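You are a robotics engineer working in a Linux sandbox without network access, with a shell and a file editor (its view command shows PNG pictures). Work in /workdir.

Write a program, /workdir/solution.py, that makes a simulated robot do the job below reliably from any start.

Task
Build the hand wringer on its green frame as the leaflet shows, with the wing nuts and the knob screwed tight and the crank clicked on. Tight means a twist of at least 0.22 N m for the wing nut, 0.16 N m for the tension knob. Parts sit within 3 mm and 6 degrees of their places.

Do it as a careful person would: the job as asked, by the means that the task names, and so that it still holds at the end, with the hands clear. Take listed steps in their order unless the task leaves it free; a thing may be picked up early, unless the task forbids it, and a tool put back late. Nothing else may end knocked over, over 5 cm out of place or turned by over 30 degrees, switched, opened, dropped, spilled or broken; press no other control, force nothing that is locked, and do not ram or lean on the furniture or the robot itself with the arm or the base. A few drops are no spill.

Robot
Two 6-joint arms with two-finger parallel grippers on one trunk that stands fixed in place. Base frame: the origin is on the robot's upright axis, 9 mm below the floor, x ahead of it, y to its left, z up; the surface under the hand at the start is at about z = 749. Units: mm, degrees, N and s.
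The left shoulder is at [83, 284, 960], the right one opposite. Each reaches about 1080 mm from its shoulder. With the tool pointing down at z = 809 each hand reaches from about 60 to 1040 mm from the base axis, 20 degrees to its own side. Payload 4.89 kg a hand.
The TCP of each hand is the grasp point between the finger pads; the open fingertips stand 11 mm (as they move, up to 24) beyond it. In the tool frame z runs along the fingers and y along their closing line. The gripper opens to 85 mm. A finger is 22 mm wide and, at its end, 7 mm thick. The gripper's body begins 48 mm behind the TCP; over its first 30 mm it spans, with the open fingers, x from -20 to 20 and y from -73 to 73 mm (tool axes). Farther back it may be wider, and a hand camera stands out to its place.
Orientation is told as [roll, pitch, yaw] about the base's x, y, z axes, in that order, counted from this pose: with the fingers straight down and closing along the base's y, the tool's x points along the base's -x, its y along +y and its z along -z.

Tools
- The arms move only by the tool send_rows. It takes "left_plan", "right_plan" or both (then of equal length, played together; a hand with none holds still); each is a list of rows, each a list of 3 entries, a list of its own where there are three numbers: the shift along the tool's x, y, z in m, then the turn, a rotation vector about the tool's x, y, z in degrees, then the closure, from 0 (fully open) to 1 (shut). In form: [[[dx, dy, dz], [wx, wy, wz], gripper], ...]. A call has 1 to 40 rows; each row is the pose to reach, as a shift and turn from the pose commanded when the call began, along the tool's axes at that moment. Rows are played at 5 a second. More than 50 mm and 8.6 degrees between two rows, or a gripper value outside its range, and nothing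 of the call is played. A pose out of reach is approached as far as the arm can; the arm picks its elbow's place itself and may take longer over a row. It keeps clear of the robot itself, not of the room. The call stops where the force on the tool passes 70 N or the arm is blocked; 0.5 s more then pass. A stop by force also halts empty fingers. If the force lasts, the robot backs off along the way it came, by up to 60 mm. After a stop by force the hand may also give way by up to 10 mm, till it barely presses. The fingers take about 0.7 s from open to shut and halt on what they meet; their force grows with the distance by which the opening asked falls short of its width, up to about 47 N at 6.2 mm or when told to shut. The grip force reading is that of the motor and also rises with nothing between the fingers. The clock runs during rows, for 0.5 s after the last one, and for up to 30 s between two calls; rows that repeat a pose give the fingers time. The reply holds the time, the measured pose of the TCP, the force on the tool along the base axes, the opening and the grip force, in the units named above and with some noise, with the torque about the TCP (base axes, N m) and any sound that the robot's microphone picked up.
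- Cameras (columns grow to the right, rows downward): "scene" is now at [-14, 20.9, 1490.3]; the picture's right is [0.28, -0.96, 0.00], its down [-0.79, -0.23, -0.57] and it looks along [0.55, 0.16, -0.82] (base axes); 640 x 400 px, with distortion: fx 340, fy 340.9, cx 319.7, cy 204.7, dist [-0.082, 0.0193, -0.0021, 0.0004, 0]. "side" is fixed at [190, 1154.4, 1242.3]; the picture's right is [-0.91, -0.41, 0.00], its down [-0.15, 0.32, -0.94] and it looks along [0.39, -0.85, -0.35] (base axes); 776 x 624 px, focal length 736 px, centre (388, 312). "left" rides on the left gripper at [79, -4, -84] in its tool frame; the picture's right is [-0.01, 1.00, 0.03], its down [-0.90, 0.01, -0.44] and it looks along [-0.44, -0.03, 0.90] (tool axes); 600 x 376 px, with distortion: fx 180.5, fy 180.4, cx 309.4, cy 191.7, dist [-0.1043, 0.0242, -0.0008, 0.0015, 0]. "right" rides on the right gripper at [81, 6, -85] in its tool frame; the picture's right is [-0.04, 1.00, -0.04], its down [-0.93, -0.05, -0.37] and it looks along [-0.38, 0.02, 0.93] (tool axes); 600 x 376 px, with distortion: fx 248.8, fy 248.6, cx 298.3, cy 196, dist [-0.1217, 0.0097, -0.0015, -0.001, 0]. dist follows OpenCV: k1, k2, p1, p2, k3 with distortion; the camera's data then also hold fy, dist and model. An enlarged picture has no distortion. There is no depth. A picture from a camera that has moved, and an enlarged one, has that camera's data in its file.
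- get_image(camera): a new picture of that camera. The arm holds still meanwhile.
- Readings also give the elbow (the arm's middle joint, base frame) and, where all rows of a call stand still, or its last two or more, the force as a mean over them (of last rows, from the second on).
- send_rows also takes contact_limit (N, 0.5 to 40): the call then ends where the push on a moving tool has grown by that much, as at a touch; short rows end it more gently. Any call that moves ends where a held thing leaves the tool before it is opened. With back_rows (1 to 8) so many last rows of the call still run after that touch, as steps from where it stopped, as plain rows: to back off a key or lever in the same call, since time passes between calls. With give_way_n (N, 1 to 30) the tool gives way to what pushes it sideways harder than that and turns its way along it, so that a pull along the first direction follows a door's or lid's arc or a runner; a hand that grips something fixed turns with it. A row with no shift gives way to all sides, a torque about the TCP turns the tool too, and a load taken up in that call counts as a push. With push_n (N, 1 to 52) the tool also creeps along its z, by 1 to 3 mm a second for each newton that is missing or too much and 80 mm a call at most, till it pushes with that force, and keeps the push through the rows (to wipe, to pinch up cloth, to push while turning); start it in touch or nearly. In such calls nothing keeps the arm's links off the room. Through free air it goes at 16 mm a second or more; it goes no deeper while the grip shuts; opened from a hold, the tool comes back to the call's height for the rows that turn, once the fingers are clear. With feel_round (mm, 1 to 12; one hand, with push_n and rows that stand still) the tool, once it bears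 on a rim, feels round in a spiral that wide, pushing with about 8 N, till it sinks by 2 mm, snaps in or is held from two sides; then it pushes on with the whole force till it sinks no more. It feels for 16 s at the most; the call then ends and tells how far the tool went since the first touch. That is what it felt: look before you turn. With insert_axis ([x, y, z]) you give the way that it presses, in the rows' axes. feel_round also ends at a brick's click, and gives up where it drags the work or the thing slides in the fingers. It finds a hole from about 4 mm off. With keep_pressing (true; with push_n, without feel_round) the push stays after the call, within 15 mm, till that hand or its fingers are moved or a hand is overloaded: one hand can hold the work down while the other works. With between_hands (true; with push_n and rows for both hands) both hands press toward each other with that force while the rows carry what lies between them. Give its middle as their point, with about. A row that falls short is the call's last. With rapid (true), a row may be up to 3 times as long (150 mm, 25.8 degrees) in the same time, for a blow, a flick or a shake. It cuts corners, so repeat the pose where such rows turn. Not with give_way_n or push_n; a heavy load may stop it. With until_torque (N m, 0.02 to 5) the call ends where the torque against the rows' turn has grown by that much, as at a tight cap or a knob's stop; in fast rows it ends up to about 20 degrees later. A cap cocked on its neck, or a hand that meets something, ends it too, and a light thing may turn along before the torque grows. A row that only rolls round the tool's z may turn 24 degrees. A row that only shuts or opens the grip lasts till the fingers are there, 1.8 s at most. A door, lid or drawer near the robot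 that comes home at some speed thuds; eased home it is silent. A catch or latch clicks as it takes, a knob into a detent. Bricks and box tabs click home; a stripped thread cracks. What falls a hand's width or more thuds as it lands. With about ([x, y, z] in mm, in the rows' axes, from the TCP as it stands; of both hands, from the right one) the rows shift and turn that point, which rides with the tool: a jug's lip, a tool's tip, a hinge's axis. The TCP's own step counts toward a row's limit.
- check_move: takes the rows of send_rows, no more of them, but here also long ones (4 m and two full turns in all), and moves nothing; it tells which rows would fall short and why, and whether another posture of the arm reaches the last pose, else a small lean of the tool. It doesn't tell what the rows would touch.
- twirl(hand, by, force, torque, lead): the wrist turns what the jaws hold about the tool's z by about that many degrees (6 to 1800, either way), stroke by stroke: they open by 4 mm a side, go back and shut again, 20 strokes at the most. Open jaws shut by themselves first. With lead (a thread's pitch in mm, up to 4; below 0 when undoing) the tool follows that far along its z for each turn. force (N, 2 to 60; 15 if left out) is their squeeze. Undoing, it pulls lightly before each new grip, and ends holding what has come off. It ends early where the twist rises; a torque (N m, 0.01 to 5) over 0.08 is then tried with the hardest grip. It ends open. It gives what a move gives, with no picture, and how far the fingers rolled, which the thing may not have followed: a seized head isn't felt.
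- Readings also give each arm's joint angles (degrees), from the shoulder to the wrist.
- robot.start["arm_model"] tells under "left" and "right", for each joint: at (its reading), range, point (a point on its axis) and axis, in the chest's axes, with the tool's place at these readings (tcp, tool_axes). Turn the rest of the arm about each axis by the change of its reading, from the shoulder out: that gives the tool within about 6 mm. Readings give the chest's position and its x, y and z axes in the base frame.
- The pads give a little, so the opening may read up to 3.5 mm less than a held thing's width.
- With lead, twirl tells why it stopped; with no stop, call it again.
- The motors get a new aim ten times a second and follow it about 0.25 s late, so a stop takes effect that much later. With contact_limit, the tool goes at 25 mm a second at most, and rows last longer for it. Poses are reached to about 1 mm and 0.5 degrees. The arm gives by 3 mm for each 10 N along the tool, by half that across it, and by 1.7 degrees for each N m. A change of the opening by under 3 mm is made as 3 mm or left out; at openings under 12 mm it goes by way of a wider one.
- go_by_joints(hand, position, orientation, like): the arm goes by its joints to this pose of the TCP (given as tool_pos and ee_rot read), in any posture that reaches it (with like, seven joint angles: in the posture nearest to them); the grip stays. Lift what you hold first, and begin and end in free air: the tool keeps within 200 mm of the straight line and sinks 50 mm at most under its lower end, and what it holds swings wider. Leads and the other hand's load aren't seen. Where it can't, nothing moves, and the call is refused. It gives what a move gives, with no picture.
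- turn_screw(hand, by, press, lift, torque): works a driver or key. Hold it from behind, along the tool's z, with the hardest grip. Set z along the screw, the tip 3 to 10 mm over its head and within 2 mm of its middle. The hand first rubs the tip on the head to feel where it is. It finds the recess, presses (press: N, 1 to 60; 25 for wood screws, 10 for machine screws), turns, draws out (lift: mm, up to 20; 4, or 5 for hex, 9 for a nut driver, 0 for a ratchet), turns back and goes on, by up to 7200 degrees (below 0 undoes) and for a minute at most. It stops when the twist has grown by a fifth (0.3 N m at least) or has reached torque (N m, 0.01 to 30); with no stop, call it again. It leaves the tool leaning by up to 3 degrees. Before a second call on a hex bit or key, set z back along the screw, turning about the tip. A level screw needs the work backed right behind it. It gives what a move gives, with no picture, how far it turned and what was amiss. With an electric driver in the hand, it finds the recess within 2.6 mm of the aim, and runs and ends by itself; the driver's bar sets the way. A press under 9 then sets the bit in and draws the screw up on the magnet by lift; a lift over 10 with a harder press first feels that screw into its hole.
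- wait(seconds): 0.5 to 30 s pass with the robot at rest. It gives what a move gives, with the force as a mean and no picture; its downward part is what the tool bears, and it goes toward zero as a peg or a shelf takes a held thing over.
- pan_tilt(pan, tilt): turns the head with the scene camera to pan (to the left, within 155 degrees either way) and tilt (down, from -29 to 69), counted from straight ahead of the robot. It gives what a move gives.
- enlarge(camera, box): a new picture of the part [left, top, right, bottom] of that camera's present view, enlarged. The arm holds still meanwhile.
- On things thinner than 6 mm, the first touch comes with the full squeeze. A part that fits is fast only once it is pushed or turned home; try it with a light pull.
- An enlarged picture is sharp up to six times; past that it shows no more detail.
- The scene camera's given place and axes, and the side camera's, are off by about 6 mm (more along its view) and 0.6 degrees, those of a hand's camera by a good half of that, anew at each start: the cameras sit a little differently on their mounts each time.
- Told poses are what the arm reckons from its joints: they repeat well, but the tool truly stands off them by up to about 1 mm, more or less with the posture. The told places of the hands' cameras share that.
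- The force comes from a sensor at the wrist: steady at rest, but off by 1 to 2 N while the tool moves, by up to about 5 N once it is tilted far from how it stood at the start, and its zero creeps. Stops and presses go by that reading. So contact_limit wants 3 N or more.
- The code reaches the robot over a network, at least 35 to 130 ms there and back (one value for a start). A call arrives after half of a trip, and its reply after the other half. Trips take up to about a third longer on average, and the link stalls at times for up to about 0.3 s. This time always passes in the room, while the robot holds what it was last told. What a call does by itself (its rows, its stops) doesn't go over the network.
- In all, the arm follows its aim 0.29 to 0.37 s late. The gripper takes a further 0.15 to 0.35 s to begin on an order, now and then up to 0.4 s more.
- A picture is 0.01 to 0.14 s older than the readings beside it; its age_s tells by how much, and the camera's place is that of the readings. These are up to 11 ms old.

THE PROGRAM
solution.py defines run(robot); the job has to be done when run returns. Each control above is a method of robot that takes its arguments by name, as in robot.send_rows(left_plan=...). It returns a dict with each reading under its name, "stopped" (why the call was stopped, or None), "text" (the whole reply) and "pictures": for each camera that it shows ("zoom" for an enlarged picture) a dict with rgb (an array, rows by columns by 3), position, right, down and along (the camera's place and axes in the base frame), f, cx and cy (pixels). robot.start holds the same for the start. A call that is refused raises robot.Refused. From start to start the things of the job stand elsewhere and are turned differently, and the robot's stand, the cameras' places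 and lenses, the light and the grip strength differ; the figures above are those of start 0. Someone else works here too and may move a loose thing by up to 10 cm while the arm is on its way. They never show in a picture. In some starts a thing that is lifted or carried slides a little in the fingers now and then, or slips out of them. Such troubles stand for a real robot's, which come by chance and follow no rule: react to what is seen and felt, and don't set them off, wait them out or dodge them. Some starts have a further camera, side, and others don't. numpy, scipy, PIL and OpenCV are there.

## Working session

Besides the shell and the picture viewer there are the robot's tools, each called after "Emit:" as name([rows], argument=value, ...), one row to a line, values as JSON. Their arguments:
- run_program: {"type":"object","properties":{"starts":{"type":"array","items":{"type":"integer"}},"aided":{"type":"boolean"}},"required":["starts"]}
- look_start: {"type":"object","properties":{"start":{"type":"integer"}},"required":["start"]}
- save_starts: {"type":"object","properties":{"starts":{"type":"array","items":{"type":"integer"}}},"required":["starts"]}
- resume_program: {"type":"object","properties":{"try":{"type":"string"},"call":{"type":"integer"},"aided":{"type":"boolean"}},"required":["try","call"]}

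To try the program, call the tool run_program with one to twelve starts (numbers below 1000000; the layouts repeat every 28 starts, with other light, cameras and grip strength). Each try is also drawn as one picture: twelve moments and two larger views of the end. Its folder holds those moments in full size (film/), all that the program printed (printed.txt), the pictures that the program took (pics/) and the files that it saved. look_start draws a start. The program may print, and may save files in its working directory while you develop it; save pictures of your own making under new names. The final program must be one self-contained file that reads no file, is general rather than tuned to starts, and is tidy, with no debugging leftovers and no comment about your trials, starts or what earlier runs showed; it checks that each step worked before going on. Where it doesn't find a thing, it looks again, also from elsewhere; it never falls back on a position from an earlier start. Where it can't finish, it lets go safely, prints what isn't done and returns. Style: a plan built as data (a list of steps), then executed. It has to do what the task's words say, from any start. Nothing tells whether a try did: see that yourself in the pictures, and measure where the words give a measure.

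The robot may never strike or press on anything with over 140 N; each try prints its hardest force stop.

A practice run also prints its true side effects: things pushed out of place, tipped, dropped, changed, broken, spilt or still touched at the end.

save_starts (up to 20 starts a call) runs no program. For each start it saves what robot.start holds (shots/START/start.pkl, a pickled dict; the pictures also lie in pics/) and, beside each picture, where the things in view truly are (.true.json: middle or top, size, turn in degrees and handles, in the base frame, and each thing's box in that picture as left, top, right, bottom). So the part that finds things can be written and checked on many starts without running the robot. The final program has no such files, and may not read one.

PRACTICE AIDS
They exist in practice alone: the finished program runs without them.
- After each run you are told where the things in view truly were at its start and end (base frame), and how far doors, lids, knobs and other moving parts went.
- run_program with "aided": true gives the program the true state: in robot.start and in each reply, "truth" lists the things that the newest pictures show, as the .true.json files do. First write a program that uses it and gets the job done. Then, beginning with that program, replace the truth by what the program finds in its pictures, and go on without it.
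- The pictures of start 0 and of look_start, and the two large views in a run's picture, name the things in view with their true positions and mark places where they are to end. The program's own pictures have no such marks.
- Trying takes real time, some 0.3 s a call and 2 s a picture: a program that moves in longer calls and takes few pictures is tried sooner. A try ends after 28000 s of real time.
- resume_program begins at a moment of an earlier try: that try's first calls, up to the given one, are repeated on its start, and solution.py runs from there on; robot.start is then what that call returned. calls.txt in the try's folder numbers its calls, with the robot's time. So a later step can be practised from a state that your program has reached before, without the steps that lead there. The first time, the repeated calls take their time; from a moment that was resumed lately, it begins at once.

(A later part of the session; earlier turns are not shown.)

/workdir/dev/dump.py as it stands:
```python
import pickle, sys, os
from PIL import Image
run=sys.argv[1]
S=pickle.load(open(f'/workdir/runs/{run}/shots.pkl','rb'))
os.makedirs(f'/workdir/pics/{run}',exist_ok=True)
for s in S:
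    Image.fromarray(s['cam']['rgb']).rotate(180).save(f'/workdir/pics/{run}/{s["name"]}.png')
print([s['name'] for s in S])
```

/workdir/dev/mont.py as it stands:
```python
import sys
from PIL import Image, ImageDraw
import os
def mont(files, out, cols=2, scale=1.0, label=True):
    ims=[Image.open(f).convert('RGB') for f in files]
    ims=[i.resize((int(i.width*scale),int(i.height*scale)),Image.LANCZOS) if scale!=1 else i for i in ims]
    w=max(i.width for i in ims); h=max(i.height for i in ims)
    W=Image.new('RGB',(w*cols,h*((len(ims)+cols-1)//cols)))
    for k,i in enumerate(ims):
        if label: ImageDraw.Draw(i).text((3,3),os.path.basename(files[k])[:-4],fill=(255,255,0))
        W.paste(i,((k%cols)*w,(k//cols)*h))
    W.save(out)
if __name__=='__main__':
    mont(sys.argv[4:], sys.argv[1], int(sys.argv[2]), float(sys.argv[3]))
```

View /workdir/pics/m.png

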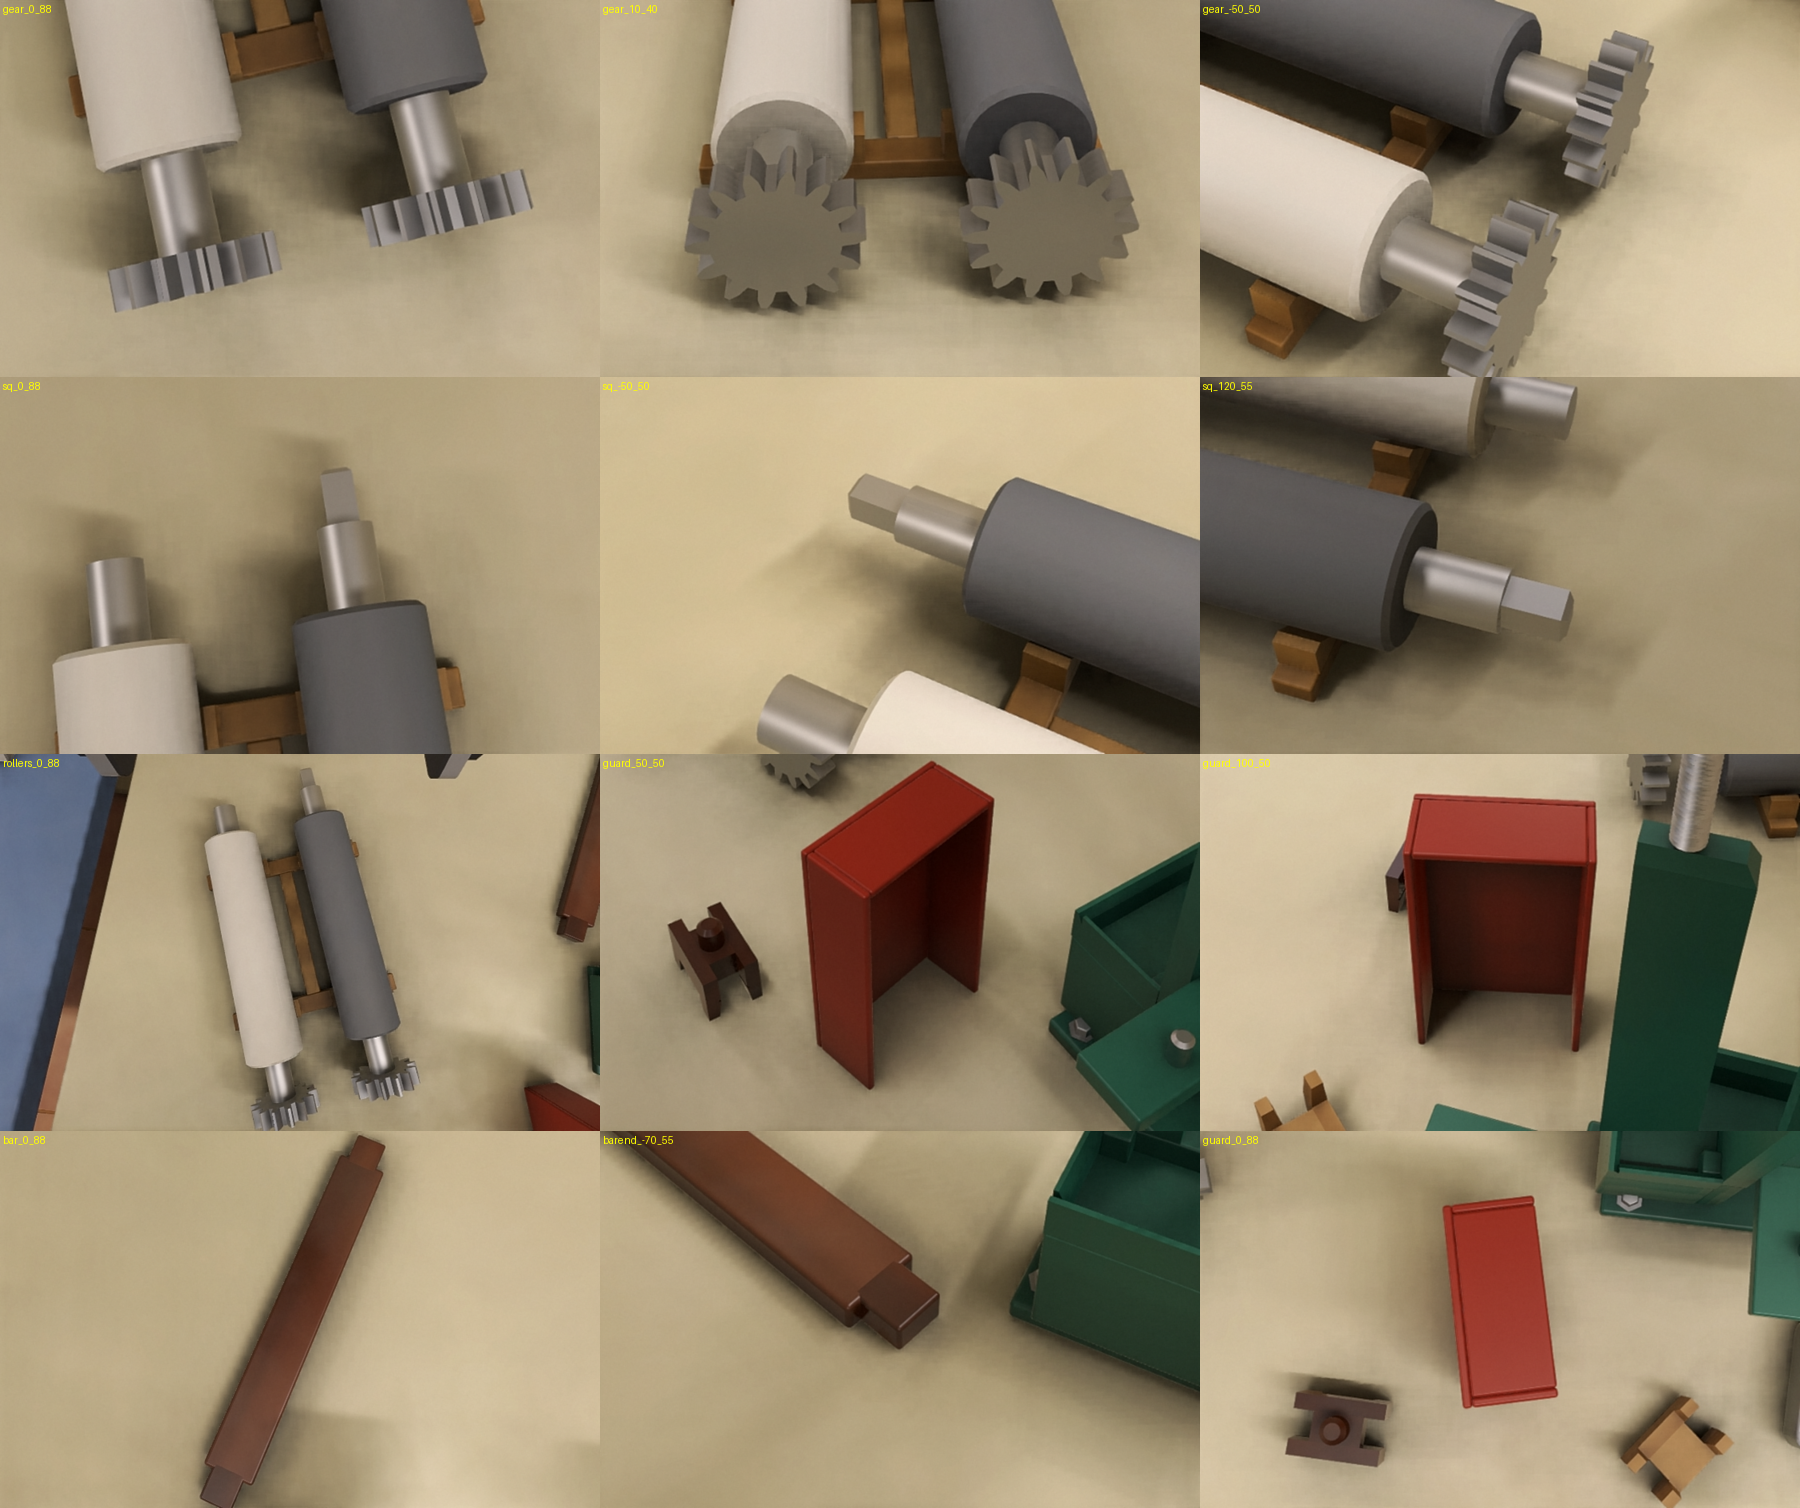

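```bash
cd /workdir; P=pics/006_start0; python3 dev/mont.py pics/m.png 3 1 $P/frame_left_{0_88,0_45,-100_45}.png $P/frame_right_{0_45,45_45,90_45}.png $P/frameLt_left_{0_88,-100_45}.png $P/frameLt_right_90_45.png  $P/frameLb_left_{0_88,-100_45}.png $P/frameLb_right_45_45.png
```

```text
(no output)
```

View /workdir/pics/m.png

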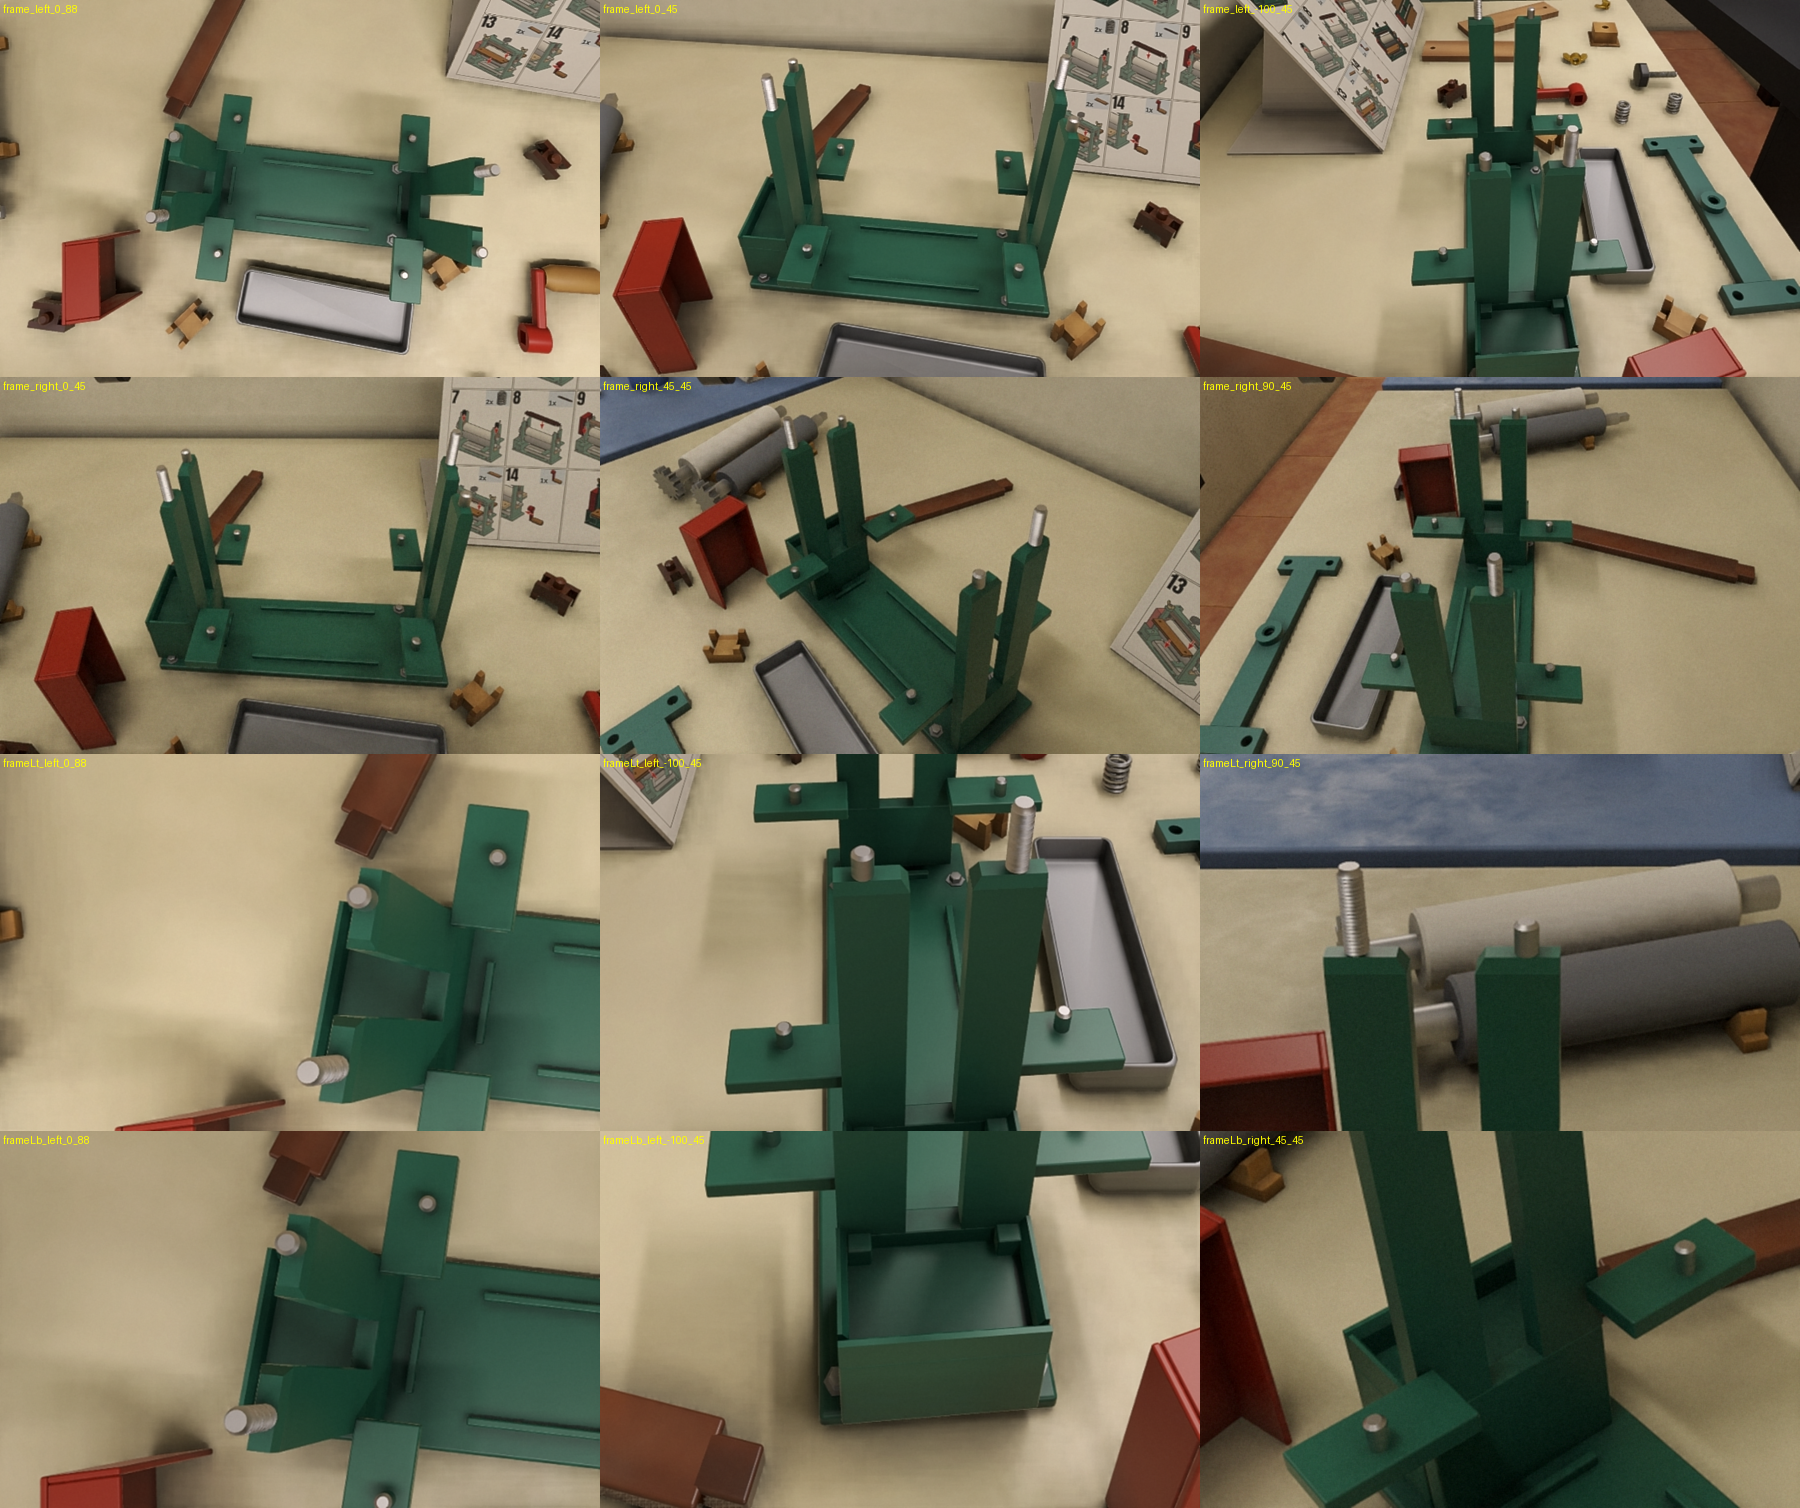

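```bash
cd /workdir
cat > dev/tri.py <<'EOF'
import pickle, numpy as np
S={}
for r in ('005_start0','006_start0'):
    for s in pickle.load(open(f'/workdir/runs/{r}/shots.pkl','rb')): S[s['name']]=s
def ray(name,u,v):
    c=S[name]['cam']; H,W=c['rgb'].shape[:2]; u=W-1-u; v=H-1-v
    d=c['along']+c['right']*(u-c['cx'])/c['f']+c['down']*(v-c['cy'])/c['f']
    return c['position'], d/np.linalg.norm(d)
def tri(*obs):
    A=np.zeros((3,3)); b=np.zeros(3); rs=[ray(*o) for o in obs]
    for o,d in rs:
        M=np.eye(3)-np.outer(d,d); A+=M; b+=M@o
    p=np.linalg.solve(A,b)
    return p.round(1), [round(float(np.linalg.norm(np.cross(p-o,d))),1) for o,d in rs]
def onz(name,u,v,z):
    o,d=ray(name,u,v); return (o+d*(z-o[2])/d[2]).round(1)
EOF
cd dev; python3 - <<'EOF'
from tri import *
a,b,c='frame_left_0_88','frame_left_0_45','frame_left_-100_45'
P=dict(studL=tri((a,151,217),(b,167,76),(c,373,129)),pinL=tri((a,175,135),(b,193,61),(c,286,156)),studR=tri((a,493,170),(b,463,60)),pinR=tri((a,484,253),(b,473,121)),
pegLB=tri((a,238,119),(b,241,143),(c,242,251)),pegLF=tri((a,218,254),(b,207,246),(c,393,242)),pegRB=tri((a,412,139),(b,408,158),(c,247,120)),pegRF=tri((a,404,275),(b,418,267),(c,360,118)))
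for k,v in P.items(): print(k,v)
C=np.mean([P[k][0] for k in P],0); d=(P['pegLB'][0]+P['pegLF'][0]-P['pegRB'][0]-P['pegRF'][0]); d[2]=0; Y=d/np.linalg.norm(d); X=np.cross(Y,[0,0,1]); C[2]=749
print(C, np.degrees(np.arctan2(X[1],X[0])))
L=lambda p:np.array([(p-C)@X,(p-C)@Y,p[2]-C[2]]).round(1)
for k,v in P.items(): print(k,L(v[0]))
print('bracket', L(tri((a,225,94),(b,230,138),(c,214,251))[0]), L(tri((a,251,96),(b,255,139))[0]), L(onz(a,218,150,749+77)),L(onz(a,244,152,749+77)))
print('base', L(onz(b,151,283,757)), L(onz(b,449,311,757)), L(onz(b,449,316,749)))
t='frameLt_left_-100_45'; u='frameLt_left_0_88'; w='frameLt_right_90_45'
for q in [(232,125),(309,125),(369,120),(447,120)]: print('post',L(onz(t,*q,749+186)))
t='frameLb_left_-100_45'
for q in [(238,209),(452,196),(238,103),(434,92)]: print('sock',L(onz(t,*q,749+56)))
for q in [(221,294),(456,272)]: print('basec',L(onz(t,*q,749)))
for q in [(248,277),(379,286),(260,226),(378,235)]: print('rib',L(onz(b,*q,749+11)))
for q in [(490,208),(481,289)]: print('rib2',L(onz(u,*q,749+11)))
for q in [(163,277),(404,299),(402,232)]: print('bolt',L(onz(b,*q,749+11)))
EOF
python3 - <<'EOF'
import json,glob,numpy as np,pickle
from collections import defaultdict
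D=defaultdict(list)
for i in range(28):
    seen={}
    for c in ('scene','left','right','side'):
        try: d=json.load(open(f'/workdir/shots/{i}/pics/000_{c}.true.json'))
        except: continue
        for t in d['things']: seen[(t['name'],tuple(t['centre']))]=t
    for t in seen.values(): D[t['name']].append(t['centre']+[t['yaw'],t['tilt']]+t['size']+[t['foot_top_z'][0]])
    s=pickle.load(open(f'/workdir/shots/{i}/start.pkl','rb'))
    print(i,len(seen),[ (c,p['rgb'].shape[1],round(p['f'])) for c,p in s['pictures'].items()], s['head pan, tilt'], min(t['foot_top_z'][0] for t in seen.values()))
for k,v in D.items():
    v=np.array(v); print(k,len(v),'min',v.min(0),'max',v.max(0), sorted(set(v[:,4])))
EOF
```

```text
studL (array([606.8, 324.9, 976.9]), [1.4, 0.6, 1.5])
pinL (array([659. , 318.6, 957.9]), [1.9, 0.3, 1.8])
studR (array([636.2, 109.7, 973.2]), [0.1, 0.1])
pinR (array([583.7, 114.2, 956.1]), [0.6, 0.6])
pegLB (array([690.4, 291.7, 842. ]), [0.5, 2.1, 2.4])
pegLF (array([570.5, 305.6, 840.8]), [1.1, 0.6, 1.6])
pegRB (array([671.2, 128.2, 841.8]), [1.1, 1.0, 0.4])
pegRF (array([551.2, 142.7, 840.3]), [1.7, 0.3, 1.9])
[621.125 216.95  749.   ] -6.727150402660334
studL [-26.9 105.5 227.9]
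pinL [ 25.7 105.4 208.9]
studR [  27.5 -104.7  224.2]
pinR [ -25.1 -106.4  207.1]
pegLB [60.  82.4 93. ]
pegLF [-60.7  82.1  91.8]
pegRB [ 60.1 -82.3  92.8]
pegRF [-60.7 -81.9  91.3]
bracket [77.6 93.6 95.7] [86.  73.7 79.6] [30.8 98.5 77. ] [31.8 73.9 77. ]
base [-44.  148.3   8. ] [ -41.8 -123.     8. ] [ -41.6 -124.5    0. ]
post [ 35.2  92.6 186. ]
post [  7.7  94.2 186. ]
post [-14.1  92.9 186. ]
post [-42.3  94.5 186. ]
sock [ 34.3 146.9  56. ]
sock [-41.2 147.6  56. ]
sock [ 33.6 107.3  56. ]
sock [-42.1 107.9  56. ]
basec [ 41.9 149.7   0. ]
basec [-48.4 148.3   0. ]
rib [-30.1  60.   11. ]
rib [-26.  -61.4  11. ]
rib [29.6 59.8 11. ]
rib [ 31.8 -61.7  11. ]
rib2 [20.5 90.8 11. ]
rib2 [-18.5  89.2  11. ]
bolt [-38.7 138.4  11. ]
bolt [-36.5 -83.4  11. ]
bolt [ 38.4 -86.5  11. ]
0 16 [('scene', 640, 340), ('right', 600, 249), ('left', 600, 180), ('side', 776, 736)] [16.2, 55.4] 749.0
1 16 [('scene', 640, 371), ('right', 600, 186), ('left', 600, 179), ('side', 776, 661)] [4.6, 46.9] 732.0
2 16 [('scene', 640, 310), ('right', 600, 192), ('left', 600, 178), ('side', 776, 857)] [15.9, 56.5] 742.0
3 16 [('scene', 640, 326), ('right', 600, 177), ('left', 600, 165), ('side', 776, 816)] [6.3, 53.3] 737.0
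4 16 [('scene', 640, 303), ('right', 600, 173), ('left', 600, 312), ('side', 776, 857)] [14.5, 56.1] 747.0
5 16 [('scene', 640, 337), ('right', 600, 202), ('left', 600, 284), ('side', 776, 647)] [14.4, 55.9] 746.0
6 16 [('scene', 640, 320), ('right', 600, 198), ('left', 600, 188), ('side', 776, 777)] [12.8, 55.1] 745.0
7 16 [('scene', 640, 315), ('right', 600, 179), ('left', 600, 177), ('side', 776, 675)] [10.2, 49.9] 744.0
8 16 [('scene', 640, 322), ('right', 600, 198), ('left', 600, 215), ('side', 776, 697)] [7.9, 51.9] 748.0
9 16 [('scene', 640, 315), ('right', 600, 227), ('left', 600, 192), ('side', 776, 775)] [4.5, 44.7] 745.0
10 16 [('scene', 640, 325), ('right', 600, 185), ('left', 600, 188), ('side', 776, 857)] [15.5, 49.9] 741.0
11 16 [('scene', 640, 317), ('right', 600, 198), ('left', 600, 188), ('side', 776, 771)] [15.7, 52.5] 738.0
12 16 [('scene', 640, 328), ('right', 600, 175), ('left', 600, 191), ('side', 776, 764)] [16.5, 51.8] 750.0
13 16 [('scene', 640, 375), ('right', 600, 210), ('left', 600, 191), ('side', 776, 734)] [20.0, 54.6] 734.0
14 16 [('scene', 640, 285), ('right', 600, 214), ('left', 600, 190), ('side', 776, 666)] [14.0, 45.7] 741.0
15 16 [('scene', 640, 293), ('right', 600, 162), ('left', 600, 177), ('side', 776, 703)] [6.9, 53.3] 740.0
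16 16 [('scene', 640, 328), ('right', 600, 184), ('left', 600, 188), ('side', 776, 857)] [19.9, 57.2] 733.0
17 16 [('scene', 640, 328), ('right', 600, 164), ('left', 600, 186), ('side', 776, 686)] [11.5, 55.7] 736.0
18 16 [('scene', 640, 303), ('right', 600, 206), ('left', 600, 179), ('side', 776, 652)] [18.2, 54.1] 738.0
19 16 [('scene', 640, 331), ('right', 600, 212), ('left', 600, 285), ('side', 776, 803)] [17.0, 55.0] 746.0
20 16 [('scene', 640, 373), ('right', 600, 183), ('left', 600, 214), ('side', 776, 857)] [14.2, 44.4] 743.0
21 16 [('scene', 640, 347), ('right', 600, 191), ('left', 600, 183), ('side', 776, 662)] [11.6, 48.5] 748.0
22 16 [('scene', 640, 291), ('right', 600, 211), ('left', 600, 184), ('side', 776, 654)] [5.3, 44.8] 749.0
23 16 [('scene', 640, 319), ('right', 600, 160), ('left', 600, 164), ('side', 776, 857)] [17.7, 57.1] 736.0
24 16 [('scene', 640, 331), ('right', 600, 193), ('left', 600, 199), ('side', 776, 617)] [13.7, 57.8] 731.0
25 16 [('scene', 640, 287), ('right', 600, 265), ('left', 600, 189), ('side', 776, 690)] [8.5, 46.6] 740.0
26 16 [('scene', 640, 308), ('right', 600, 196), ('left', 600, 181), ('side', 776, 814)] [20.8, 55.9] 733.0
27 16 [('scene', 640, 289), ('right', 600, 189), ('left', 600, 176), ('side', 776, 664)] [12.7, 54.1] 737.0
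drip pan 28 min [ 348.   44.  742. -123.    0.  172.   52.   22.  731.] max [709. 300. 761. 106.   0. 172.  52.  22. 750.] [np.float64(0.0)]
pale bearing block 56 min [ 315. -416.  742. -171.    0.   23.   36.   23.  731.] max [857. 560. 761. 177.   0.  23.  36.  23. 750.] [np.float64(0.0)]
dark bearing block 56 min [ 227. -355.  748. -170.    0.   23.   36.   34.  731.] max [836. 614. 767. 180.   0.  23.  36.  34. 750.] [np.float64(0.0)]
coil spring 56 min [ 276. -520.  745. -160.    0.   19.   18.   28.  731.] max [869. 549. 764. 168.   0.  19.  18.  28. 750.] [np.float64(0.0)]
feed board 56 min [ 417. -347.  737. -176.    0.  194.   52.   12.  731.] max [862. 665. 756. 179.   0. 194.  52.  12. 750.] [np.float64(0.0)]
grey roller 28 min [456. 424. 762. -94.  90.  46.  46. 273. 738.] max [856. 669. 780. 127.  90.  46.  46. 273. 757.] [np.float64(90.0)]
white roller 28 min [469. 489. 762. -94.  90.  46.  46. 253. 738.] max [800. 748. 780. 127.  90.  46.  46. 253. 757.] [np.float64(90.0)]
pressure bar 28 min [ 312. -384.  737. -176.    0.  230.   30.   12.  731.] max [897. 700. 756. 179.   0. 230.  30.  12. 750.] [np.float64(0.0)]
top bridge 28 min [ 262. -333.  741. -104.    0.  233.   72.   20.  731.] max [689. 330. 760. -12.   0. 233.  72.  20. 750.] [np.float64(0.0)]
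gear guard 28 min [ 251.  259.  785. -159.    0.   30.   64.  108.  731.] max [821. 632. 804. 178.   0.  30.  64. 108. 750.] [np.float64(0.0)]
wing nut 56 min [ 309. -446.  740. -170.   90.   40.   18.   22.  731.] max [786. 564. 759. 163.  90.  40.  18.  22. 750.] [np.float64(90.0)]
```

```bash
cd /workdir
cat > dev/p1_geom.py <<'EOF'
import math
from dataclasses import dataclass, field

import cv2
import numpy as np
from scipy.spatial import ConvexHull
from scipy.spatial.transform import Rotation


# ---------------------------------------------------------------- poses (4 x 4 matrices, mm and degrees)

def shift(x=0.0, y=0.0, z=0.0):
    T = np.eye(4)
    T[:3, 3] = x, y, z
    return T


def turn(x=0.0, y=0.0, z=0.0):
    T = np.eye(4)
    T[:3, :3] = cv2.Rodrigues(np.radians(np.array([x, y, z], float)))[0]
    return T


def motion(six):
    """The pose that is shifted by the first three numbers and turned by the last three."""
    T = turn(*six[3:])
    T[:3, 3] = six[:3]
    return T


def six_of(T):
    return np.r_[T[:3, 3], Rotation.from_matrix(T[:3, :3]).as_rotvec(degrees=True)]


def inv(T):
    U = np.eye(4)
    U[:3, :3] = T[:3, :3].T
    U[:3, 3] = -T[:3, :3].T @ T[:3, 3]
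    return U


def apply(T, points):
    return np.asarray(points, float) @ T[:3, :3].T + T[:3, 3]


def unit(v):
    v = np.asarray(v, float)
    return v / np.maximum(np.linalg.norm(v, axis=-1, keepdims=True), 1e-9)


def heading(v):
    return math.degrees(math.atan2(v[1], v[0]))


def wrap(angle, period=360.0):
    return (angle + period / 2) % period - period / 2


def apart(A, B):
    """Distance and angle between two poses."""
    d = six_of(inv(A) @ B)
    return np.linalg.norm(d[:3]), np.linalg.norm(d[3:])


# ---------------------------------------------------------------- shapes made of convex solids

def box(xs, ys, zs):
    return np.array([(x, y, z) for x in xs for y in ys for z in zs], float)


def pm(half):
    return -half, half


def lathe(profile, at=(0, 0, 0), axis=2, sides=24):
    """A solid of revolution from (radius, height) pairs."""
    a = np.arange(sides) * 2 * np.pi / sides
    points = np.vstack([np.c_[r * np.cos(a), r * np.sin(a), np.full(sides, h)] for r, h in profile])
    return np.roll(points, axis + 1, axis=1) + at


def mirrored(solids, *axes):
    for axis in axes:
        solids = list(solids) + [s * np.where(np.arange(3) == axis, -1, 1) for s in solids]
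    return solids


class Shape:
    """A union of convex solids, with the rims of its holes, and points strewn along its edges."""

    def __init__(self, solids, rims=(), step=2.0):
        self.solids = solids
        self.corners = np.vstack(list(solids) + [ring for ring, _ in rims])
        planes, edges, first = [], [], 0
        for k, solid in enumerate(solids):
            hull = ConvexHull(solid)
            planes.append(np.unique(hull.equations.round(5), axis=0))
            for i, (triangle, others) in enumerate(zip(hull.simplices, hull.neighbors)):
                for opposite, j in enumerate(others):
                    n1, n2 = hull.equations[i, :3], hull.equations[j, :3]
                    if i < j and n1 @ n2 < 0.9995:
                        edges.append((*(np.delete(triangle, opposite) + first), k, *n1, *n2))
            first += len(solid)
        for ring, normal in rims:
            edges += [(first + i, first + (i + 1) % len(ring), -1, *normal, *normal) for i in range(len(ring))]
            first += len(ring)
        self.planes = np.vstack(planes)
        self.starts = np.cumsum([0] + [len(p) for p in planes[:-1]])
        self._strew(np.array(edges), step)
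        self.low, self.high = self.corners.min(0), self.corners.max(0)
        self.centre = (self.low + self.high) / 2
        self.radius = np.linalg.norm(self.corners - self.centre, axis=1).max()

    def _strew(self, edges, step):
        ends = edges[:, :2].astype(int)
        length = np.linalg.norm(self.corners[ends[:, 1]] - self.corners[ends[:, 0]], axis=1)
        count = np.maximum(1, np.round(length / step)).astype(int)
        which = np.repeat(np.arange(len(edges)), count)
        part = np.concatenate([(np.arange(n) + 0.5) / n for n in count])
        a, b = self.corners[ends[which, 0]], self.corners[ends[which, 1]]
        points, n1, n2 = a + (b - a) * part[:, None], edges[which, 3:6], edges[which, 6:9]
        rim = edges[which, 2] < 0
        off1 = self.depth(points + 0.1 * unit(n1 - n2) + 0.02 * n1) > 0
        off2 = self.depth(points + 0.1 * unit(n2 - n1) + 0.02 * n2) > 0
        ahead = self.depth(points + 0.1 * unit(n1 + n2)) > 0
        keep = rim | ~(off1 | off2) | ((off1 != off2) & ahead)
        self.points, self.along = points[keep], unit(b - a)[keep]
        self.n1, self.n2 = n1[keep], n2[keep]
        self.sharp = (rim | ((n1 * n2).sum(1) < 0.87))[keep]
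        self.weight = (length / count / step)[which][keep]
        self.ends, self.part = ends[which][keep], part[keep]

    def depth(self, points):
        """How deep each point lies inside the shape (negative outside)."""
        height = points @ self.planes[:, :3].T + self.planes[:, 3]
        return -np.maximum.reduceat(height, self.starts, axis=1).min(1)

    def hides(self, eye, points, slack=0.5):
        """Whether the shape lies between the eye and each point."""
        ray = (points - eye).astype(np.float32)
        rate = ray @ self.planes[:, :3].T.astype(np.float32)
        rate[np.abs(rate) < 1e-6] = 1e-6
        at = -(self.planes[:, :3] @ eye + self.planes[:, 3] + 0.05).astype(np.float32) / rate
        enter = np.maximum.reduceat(np.where(rate < 0, at, 0), self.starts, axis=1)
        leave = np.minimum.reduceat(np.where(rate > 0, at, 1), self.starts, axis=1)
        return ((leave - enter) * np.linalg.norm(ray, axis=1)[:, None] > slack * 0.1).any(1)

    def edges_seen(self, eye, most=None):
        """Indices of the edge points that show from the eye, and which of them are on an outline."""
        to_eye = eye - self.points
        f1, f2 = (self.n1 * to_eye).sum(1) > 0, (self.n2 * to_eye).sum(1) > 0
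        index = np.flatnonzero((f1 != f2) | (self.sharp & f1))
        if most and len(index) > most:
            index = index[np.linspace(0, len(index) - 1, most).astype(int)]
        index = index[~self.hides(eye, self.points[index])]
        return index, (f1 != f2)[index]


# ---------------------------------------------------------------- pictures

class Picture:
    """A picture with its camera. A hand's picture keeps the tool's pose, so the camera's mount can be corrected."""

    def __init__(self, data, pose=None, tool=None):
        self.rgb = data["rgb"]
        self.height, self.width = self.rgb.shape[:2]
        self.f = np.array([data["f"], data.get("fy", data["f"])], float)
        self.centre = np.array([data["cx"], data["cy"]], float)
        self.dist = None if data.get("dist") is None else np.array(data["dist"], float)
        self.pose = camera_pose(data) if pose is None else pose
        self.tool = tool
        self.smooth = cv2.GaussianBlur(np.sqrt(self.rgb.astype(np.float32) + 6) * 16, (0, 0), 0.8)

    def pixels(self, points):
        """Pixels of points that are given in the camera's axes."""
        xy = points[:, :2] / np.maximum(points[:, 2:], 1.0)
        if self.dist is not None:
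            k1, k2, p1, p2, _ = self.dist
            x, y = xy.T
            r2 = np.minimum(x * x + y * y, 0.9 / (3 * abs(k1)) if k2 < 0.45 * k1 * k1 else 9)
            xy = xy * (1 + k1 * r2 + k2 * r2 * r2)[:, None] + np.c_[2 * p1 * x * y + p2 * (r2 + 2 * x * x),
                                                                    2 * p2 * x * y + p1 * (r2 + 2 * y * y)]
        return xy * self.f + self.centre

    def project(self, points):
        return self.pixels(apply(inv(self.pose), np.atleast_2d(points)))

    def inside(self, uv, margin=0):
        return (uv >= margin).all(-1) & (uv <= np.array([self.width, self.height]) - 1 - margin).all(-1)

    def rays(self, uv):
        xy = (np.atleast_2d(uv) - self.centre) / self.f
        if self.dist is not None:
            xy = cv2.undistortPointsIter(xy[:, None].astype(float), np.eye(3), self.dist, None, None,
                                         (cv2.TERM_CRITERIA_COUNT, 30, 0))[:, 0]
        return unit(np.c_[xy, np.ones(len(xy))] @ self.pose[:3, :3].T)

    def on_level(self, uv, z):
        """Where the rays of these pixels meet the level z."""
        rays = self.rays(uv)
        return self.pose[:3, 3] + rays * (z - self.pose[2, 3]) / np.minimum(rays[:, 2:], -0.05)

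    def scale(self, point):
        """Pixels to the millimetre at a point."""
        return self.f[0] / max((point - self.pose[:3, 3]) @ self.pose[:3, 2], 30.0)


def camera_pose(data):
    T = shift(*data["position"])
    T[:3, :3] = Rotation.from_matrix(np.c_[data["right"], data["down"], data["along"]]).as_matrix()
    return T


def sample(image, uv):
    uv = uv.astype(np.float32)
    flat = uv.reshape(len(uv), -1, 2)
    values = cv2.remap(image, flat[..., 0], flat[..., 1], cv2.INTER_LINEAR, borderMode=cv2.BORDER_REPLICATE)
    return values.reshape(uv.shape[:-1] + image.shape[2:])


# ---------------------------------------------------------------- fitting a shape to the edges in pictures

def shown_edges(picture, shape, in_camera, screens=(), most=700):
    """The edge points that show when the shape has this pose in the camera's axes: indices, pixels, normals,
    and which are on an outline. Screens are other shapes, with their poses in the base frame, that may hide it."""
    index, outline = shape.edges_seen(inv(in_camera)[:3, 3], most)
    points = apply(in_camera, shape.points[index])
    uv = picture.pixels(points)
    along = picture.pixels(points + 0.2 * shape.along[index] @ in_camera[:3, :3].T) - uv
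    keep = picture.inside(uv, 3) & (points[:, 2] > 20)
    keep &= np.linalg.norm(along, axis=1) * points[:, 2] > 0.05 * picture.f[0]
    for screen, pose in screens:
        if keep.any():
            T = inv(pose) @ picture.pose
            keep[keep] = ~screen.hides(T[:3, 3], apply(T, points[keep]))
    return index[keep], uv[keep], unit(along[keep])[:, ::-1] * [1, -1], outline[keep]


def edge_offsets(picture, uv, normal, reach, choices=3):
    """The strongest edges across each point within reach pixels: their offsets and strengths."""
    steps = np.arange(-math.ceil(reach) - 2, math.ceil(reach) + 3)
    line = uv[:, None] + normal[:, None] * steps[:, None]
    side = (normal[:, ::-1] * [1, -1])[:, None]
    profile = sum(sample(picture.smooth, line + k * side) for k in (-2, -1, 0, 1, 2)) / 5
    slope = np.linalg.norm(profile[:, 2:] - profile[:, :-2], axis=2) / 2
    before, here, after = slope[:, :-2], slope[:, 1:-1], slope[:, 2:]
    peak = np.where((here > before) & (here >= after), here, 0)
    offset = steps[2:-2] + 0.5 * (before - after) / np.minimum(before - 2 * here + after, -1e-6)
    best = np.argsort(-peak, axis=1)[:, :choices]
    return np.take_along_axis(offset, best, 1), np.take_along_axis(peak, best, 1)


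def fit_edges(views, shape, place, spread, reaches, screens=()):
    """Finds the numbers x for which the shape, at place(x, picture) in each camera's axes, lies on the pictures'
    edges. spread tells how far each number may be from zero; reaches (mm) are the search widths, round by round.
    Returns x, its standard errors and the share of the outline that has an edge under it."""
    x, spread = np.zeros(len(spread)), np.asarray(spread, float)
    errors, support = spread.copy(), 0.0
    for reach in reaches:
        matches = []
        for picture in views:
            T = place(x, picture)
            index, uv, normal, outline = shown_edges(picture, shape, T, screens)
            if len(index) >= 5:
                scale = picture.f[0] / np.median(apply(T, shape.points[index])[:, 2])
                width = max(reach * scale, 2.0)
                offset, strength = edge_offsets(picture, uv, normal, width)
                found = (uv * normal).sum(1)[:, None] + offset
                trust = np.clip((strength - 1.0) / np.where(outline, 9.0, 6.0)[:, None], 0, 1)
                matches.append((picture, index, normal, outline, found, trust, width))
        if not matches:
            return x, spread, 0.0
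        for narrowing in (0.7, 0.5, 0.35, 0.3):
            lhs, rhs, held, shown = np.diag(1 / spread ** 2), -x / spread ** 2, 0.0, 1e-9
            for picture, index, normal, outline, found, trust, width in matches:
                def across(y):
                    return (picture.pixels(apply(place(y, picture), shape.points[index])) * normal).sum(1)
                now = across(x)
                slope = np.stack([(across(x + 0.01 * e) - now) / 0.01 for e in np.eye(len(x))], 1)
                miss = found - now[:, None]
                vote = trust * np.exp(-0.5 * (miss / max(width * narrowing, 0.7)) ** 2)
                pick = vote.argmax(1)[:, None]
                miss, vote = np.take_along_axis(miss, pick, 1)[:, 0], np.take_along_axis(vote, pick, 1)[:, 0]
                weight = vote * shape.weight[index] * 0.5
                lhs += slope.T @ (slope * weight[:, None])
                rhs += slope.T @ (miss * weight)
                held += (shape.weight[index] * outline * np.minimum(1, 3 * vote) * (np.abs(miss) < max(1.5, width / 2))).sum()
                shown += (shape.weight[index] * outline).sum()
            x = x + np.linalg.solve(lhs, rhs)
        errors, support = np.sqrt(np.diag(np.linalg.inv(lhs))), held / shown
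    return x, errors, support


def refine(views, shape, pose, spread, reaches=(4, 2, 1, 0.6), screens=(), axes=None):
    """The shape's pose fitted to the pictures, and the fit's support. The six spreads count about the shape's
    middle, along the given axes (those of the base if none are given)."""
    pivot = shift(*apply(pose, shape.centre))
    if axes is not None:
        pivot[:3, :3] = axes[:3, :3]
    rest = inv(pivot) @ pose
    x, _, support = fit_edges(views, shape, lambda x, p: inv(p.pose) @ pivot @ motion(x) @ rest,
                              spread, reaches, screens)
    return pivot @ motion(x) @ rest, support
EOF
cat > dev/meas.py <<'EOF'
import pickle, numpy as np, cv2, sys
sys.path.insert(0,'/workdir/dev')
from p1_geom import *
from PIL import Image
R0=np.diag([-1.,1,-1])
S={}
for r in ('005_start0','006_start0'):
    for s in pickle.load(open(f'/workdir/runs/{r}/shots.pkl','rb')):
        p=Picture(s['cam']); p.hand=s['hand']; p.name=s['name']; p.told=p.pose.copy(); S[s['name']]=p
def draw(p, items, scale=1, rot=True):
    im=cv2.resize(p.rgb,None,fx=scale,fy=scale,interpolation=cv2.INTER_CUBIC).copy()
    for shape,T in items:
        idx,uv,n,o=shown_edges(p,shape,inv(p.pose)@T,most=6000)
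        for q,oo in zip(uv,o):
            q=(q+0.5)*scale-0.5
            cv2.circle(im,(int(q[0]*16),int(q[1]*16)),12,(255,0,255) if oo else (0,255,255),-1,cv2.LINE_AA,4)
    return im[::-1,::-1] if rot else im
def sheet(ims,out,cols=2):
    h=max(i.shape[0] for i in ims); w=max(i.shape[1] for i in ims)
    W=np.zeros((h*((len(ims)+cols-1)//cols),w*cols,3),np.uint8)
    for k,i in enumerate(ims): W[k//cols*h:k//cols*h+i.shape[0],k%cols*w:k%cols*w+i.shape[1]]=i
    Image.fromarray(W).save(out)
def fitdims(build, D, free, views, T, pose_sp=(5,5,0.01,0.01,0.01,5), mount=None, pervw=0.3, reaches=(3,2,1.5,1,0.7,0.5), step=1.5, dsp=2.0, verbose=True):
    """joint fit: dims, pose, optional mounts per hand, small per-view shift"""
    D=dict(D); D0=dict(D); hands=['left','right']
    key=lambda p:(p.hand,)+tuple(p.told[:3,3].round(0))
    keys=sorted(set(key(p) for p in views))
    nf=len(free); n=nf+6+12+6*len(keys)
    sp=np.r_[[dsp]*nf,pose_sp,([4,4,4,.5,.5,.5]*2 if mount is not None else [1e-4]*12),[pervw,pervw,pervw,pervw/10,pervw/10,pervw/10]*len(keys)]
    x=np.zeros(n)
    base={id(p):(p.told if mount is not None else p.pose) for p in views}
    if mount is not None: x[nf+6:nf+18]=np.r_[mount['left'],mount['right']]
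    def dims(x): return {**D0,**{k:D0[k]+x[i] for i,k in enumerate(free)}}
    def corners(x):
        so,ri=build(dims(x)); return np.vstack(list(so)+[r for r,_ in ri])
    def cam(x,p):
        h=hands.index(p.hand); k=keys.index(key(p))
        return base[id(p)]@motion(x[nf+6+6*h:nf+12+6*h])@motion(x[nf+18+6*k:nf+24+6*k])
    for reach in reaches:
        sh=Shape(*build(dims(x)),step=step); M=[]
        for p in views:
            Tc=inv(cam(x,p))@T@motion(x[nf:nf+6])
            idx,uv,nr,o=shown_edges(p,sh,Tc,most=3000)
            if len(idx)<5: continue
            w=max(2,reach*p.f[0]/np.median(apply(Tc,sh.points[idx])[:,2]))
            off,st=edge_offsets(p,uv,nr,w)
            M.append((p,idx,nr,(uv*nr).sum(1)[:,None]+off,np.clip((st-1)/8,0,1),w))
        for nar in (.7,.5,.35):
            C0=corners(x); dC=[(corners(x+0.01*np.eye(n)[i])-C0) for i in range(nf)]
            A=np.diag(1/sp**2); b=-x/sp**2; rs=[]
            for p,idx,nr,found,tr,w in M:
                e=sh.ends[idx]; t=sh.part[idx][:,None]
                P=lambda C:C[e[:,0]]*(1-t)+C[e[:,1]]*t
                ac=lambda y,C:(p.pixels(apply(inv(cam(y,p))@T@motion(y[nf:nf+6]),P(C)))*nr).sum(1)
                now=ac(x,C0); J=np.zeros((len(idx),n)); h=hands.index(p.hand); k=keys.index(key(p))
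                for i in range(nf): J[:,i]=(ac(x,C0+dC[i])-now)/0.01
                for i in [*range(nf,nf+6),*range(nf+6+6*h,nf+12+6*h),*range(nf+18+6*k,nf+24+6*k)]:
                    y=x.copy(); y[i]+=0.01; J[:,i]=(ac(y,C0)-now)/0.01
                miss=found-now[:,None]; v=tr*np.exp(-.5*(miss/max(w*nar,.7))**2); pk=v.argmax(1); ar=np.arange(len(pk)); miss=miss[ar,pk]; v=v[ar,pk]*sh.weight[idx]*.5
                A+=J.T@(J*v[:,None]); b+=J.T@(miss*v); rs.append((miss,v))
            x=x+np.linalg.solve(A,b)
    er=np.sqrt(np.diag(np.linalg.inv(A)))
    m=np.concatenate([r[0] for r in rs]); v=np.concatenate([r[1] for r in rs])
    if verbose:
        print(' '.join(f'{k}={dims(x)[k]:.2f}'+(f'(±{er[i]:.1f})' if er[i]>.15 else '') for i,k in enumerate(free)))
        print('rms px',np.sqrt((m*m*v).sum()/v.sum()).round(2),'pose',six_of(T@motion(x[nf:nf+6])).round(2))
    if mount is not None:
        mount['left']=x[nf+6:nf+12]; mount['right']=x[nf+12:nf+18]
        if verbose: print('mount',x[nf+6:nf+18].round(2)); print('perview',np.abs(x[nf+18:].reshape(-1,6)).max(0).round(2))
    cams={p.name:cam(x,p) for p in views}
    return dims(x), T@motion(x[nf:nf+6]), cams
def show(build,D,T,cams,names,out='/workdir/pics/m.png',cols=2,scale=1.4,step=1.0):
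    sh=Shape(*build(D),step=step); ims=[]
    for nme in names:
        p=S[nme]; old=p.pose; p.pose=cams.get(nme,old); ims.append(draw(p,[(sh,T)],scale)); p.pose=old
    sheet(ims,out,cols)
EOF
cat > dev/m_frame.py <<'EOF'
from meas import *
def frame(d):
    g=type('G',(),d); y0,y1=g.py-g.pt,g.py+g.pt
    post=np.vstack([box((g.slot,g.px),(y0,y1),(g.floor,g.top-g.ch)), box((g.slot+g.cx,g.px),(y0+g.cy,y1-g.cy),(g.top,))])
    so=mirrored([post,box((g.b0,g.b1),(g.by0,g.by1),(g.bz0,g.bz1)),lathe([(g.pr,g.bz1),(g.pr,g.pz-1.2),(g.pr-1.2,g.pz)],(g.pgx,g.pgy,0))],0,1)
    so+=mirrored([box(pm(g.px),(y0,y1),(g.bh,g.floor)), box(pm(g.r2x),(g.r2a,g.r2b),(g.bh,g.rz))],1)
    so+=mirrored([box((g.r1a,g.r1b),pm(g.r1y),(g.bh,g.rz))],0)
    so+=[box(pm(g.bx),(g.bya,g.byb),(0,g.bh))]
    for s in (1,-1):
        so+=[lathe([(g.sr,g.top),(g.sr,g.sz-1),(g.sr-1,g.sz)],(-s*g.sx,s*g.py,0)),lathe([(g.qr,g.top),(g.qr,g.qz-1.2),(g.qr-1.2,g.qz)],(s*g.sx,s*g.py,0))]
    so+=[box(pm(g.kx),(y1,g.ky),(g.bh,g.kf)),box(pm(g.kx),(g.ky-g.kw,g.ky),(g.kf,g.kz))]+mirrored([box((g.kx-g.kw,g.kx),(y1,g.ky-g.kw),(g.kf,g.kz))],0)
    return so,[]
D=dict(py=105.5,pt=6,slot=10,px=36,floor=60,top=198,ch=5,cx=3,cy=2,b0=31,b1=82,by0=71,by1=95,bz0=74,bz1=82,pr=3.5,pz=92,pgx=60,pgy=82,bh=8,r2x=20,r2a=87,r2b=90,rz=12,r1a=27,r1b=30,r1y=60,bx=44,bya=-124,byb=149,sr=4,sz=226,sx=26,qr=4,qz=208,kx=37,ky=147,kf=48,kw=3,kz=58)
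if __name__=='__main__':
    T=shift(621.1,217,749)@turn(z=-6.73)
    V=[p for n,p in S.items() if n.startswith('frame')]
    mount=dict(left=np.zeros(6),right=np.zeros(6))
    D,T,c=fitdims(frame,D,[],[p for p in V if p.name.startswith('frame_')],T,(5,5,3,.01,.01,5),mount,reaches=(7,5,4,3),step=4)
    D,T,c=fitdims(frame,D,list(D),V,T,(5,5,3,.01,.01,5),mount,reaches=(4,3,3,2,2,1.5,1,.7),step=3)
    pickle.dump((D,T,c,mount),open('frame_fit.pkl','wb'))
    show(frame,D,T,c,['frameLt_left_-100_45','frameLb_left_-100_45','frameLb_right_45_45','frameRb_left_-50_45'],step=1.5)
EOF
cd dev; time python3 m_frame.py
```

```text
rms px 0.82 pose [ 6.1987e+02  2.1857e+02  7.4802e+02  1.0000e-02 -0.0000e+00 -6.6900e+00]
mount [ 0.24 -2.97  4.47  0.1   0.09  0.08 -1.52 -2.06  2.68 -0.28  0.22 -0.05]
perview [0.45 0.2  0.76 0.05 0.06 0.05]
py=105.04(±0.2) pt=4.95 slot=10.54 px=35.96 floor=56.75(±0.2) top=197.31(±0.4) ch=4.99 cx=2.95 cy=1.45 b0=30.26 b1=83.86(±0.2) by0=73.18 by1=99.81(±0.2) bz0=71.87(±0.2) bz1=78.85(±0.2) pr=3.44 pz=90.23(±0.2) pgx=60.05 pgy=82.03(±0.2) bh=6.80 r2x=19.80 r2a=87.96(±0.2) r2b=87.91(±0.2) rz=11.19 r1a=28.14 r1b=31.05 r1y=59.75(±0.2) bx=44.56 bya=-121.64(±0.2) byb=152.69(±0.3) sr=3.98 sz=225.28(±0.5) sx=26.03 qr=3.82 qz=207.34(±0.4) kx=36.64 ky=149.97(±0.3) kf=56.51(±0.2) kw=4.67 kz=56.99(±0.2)
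rms px 0.4 pose [ 6.2075e+02  2.1843e+02  7.5013e+02  1.0000e-02  3.0000e-02 -6.5100e+00]
mount [-0.6  -2.    2.8   0.06  0.26  0.07 -2.61 -0.91  2.44 -0.27  0.3  -0.13]
perview [0.24 0.22 0.36 0.06 0.04 0.03]
real	0m16.634s
user	0m30.630s
sys	0m0.691s
```

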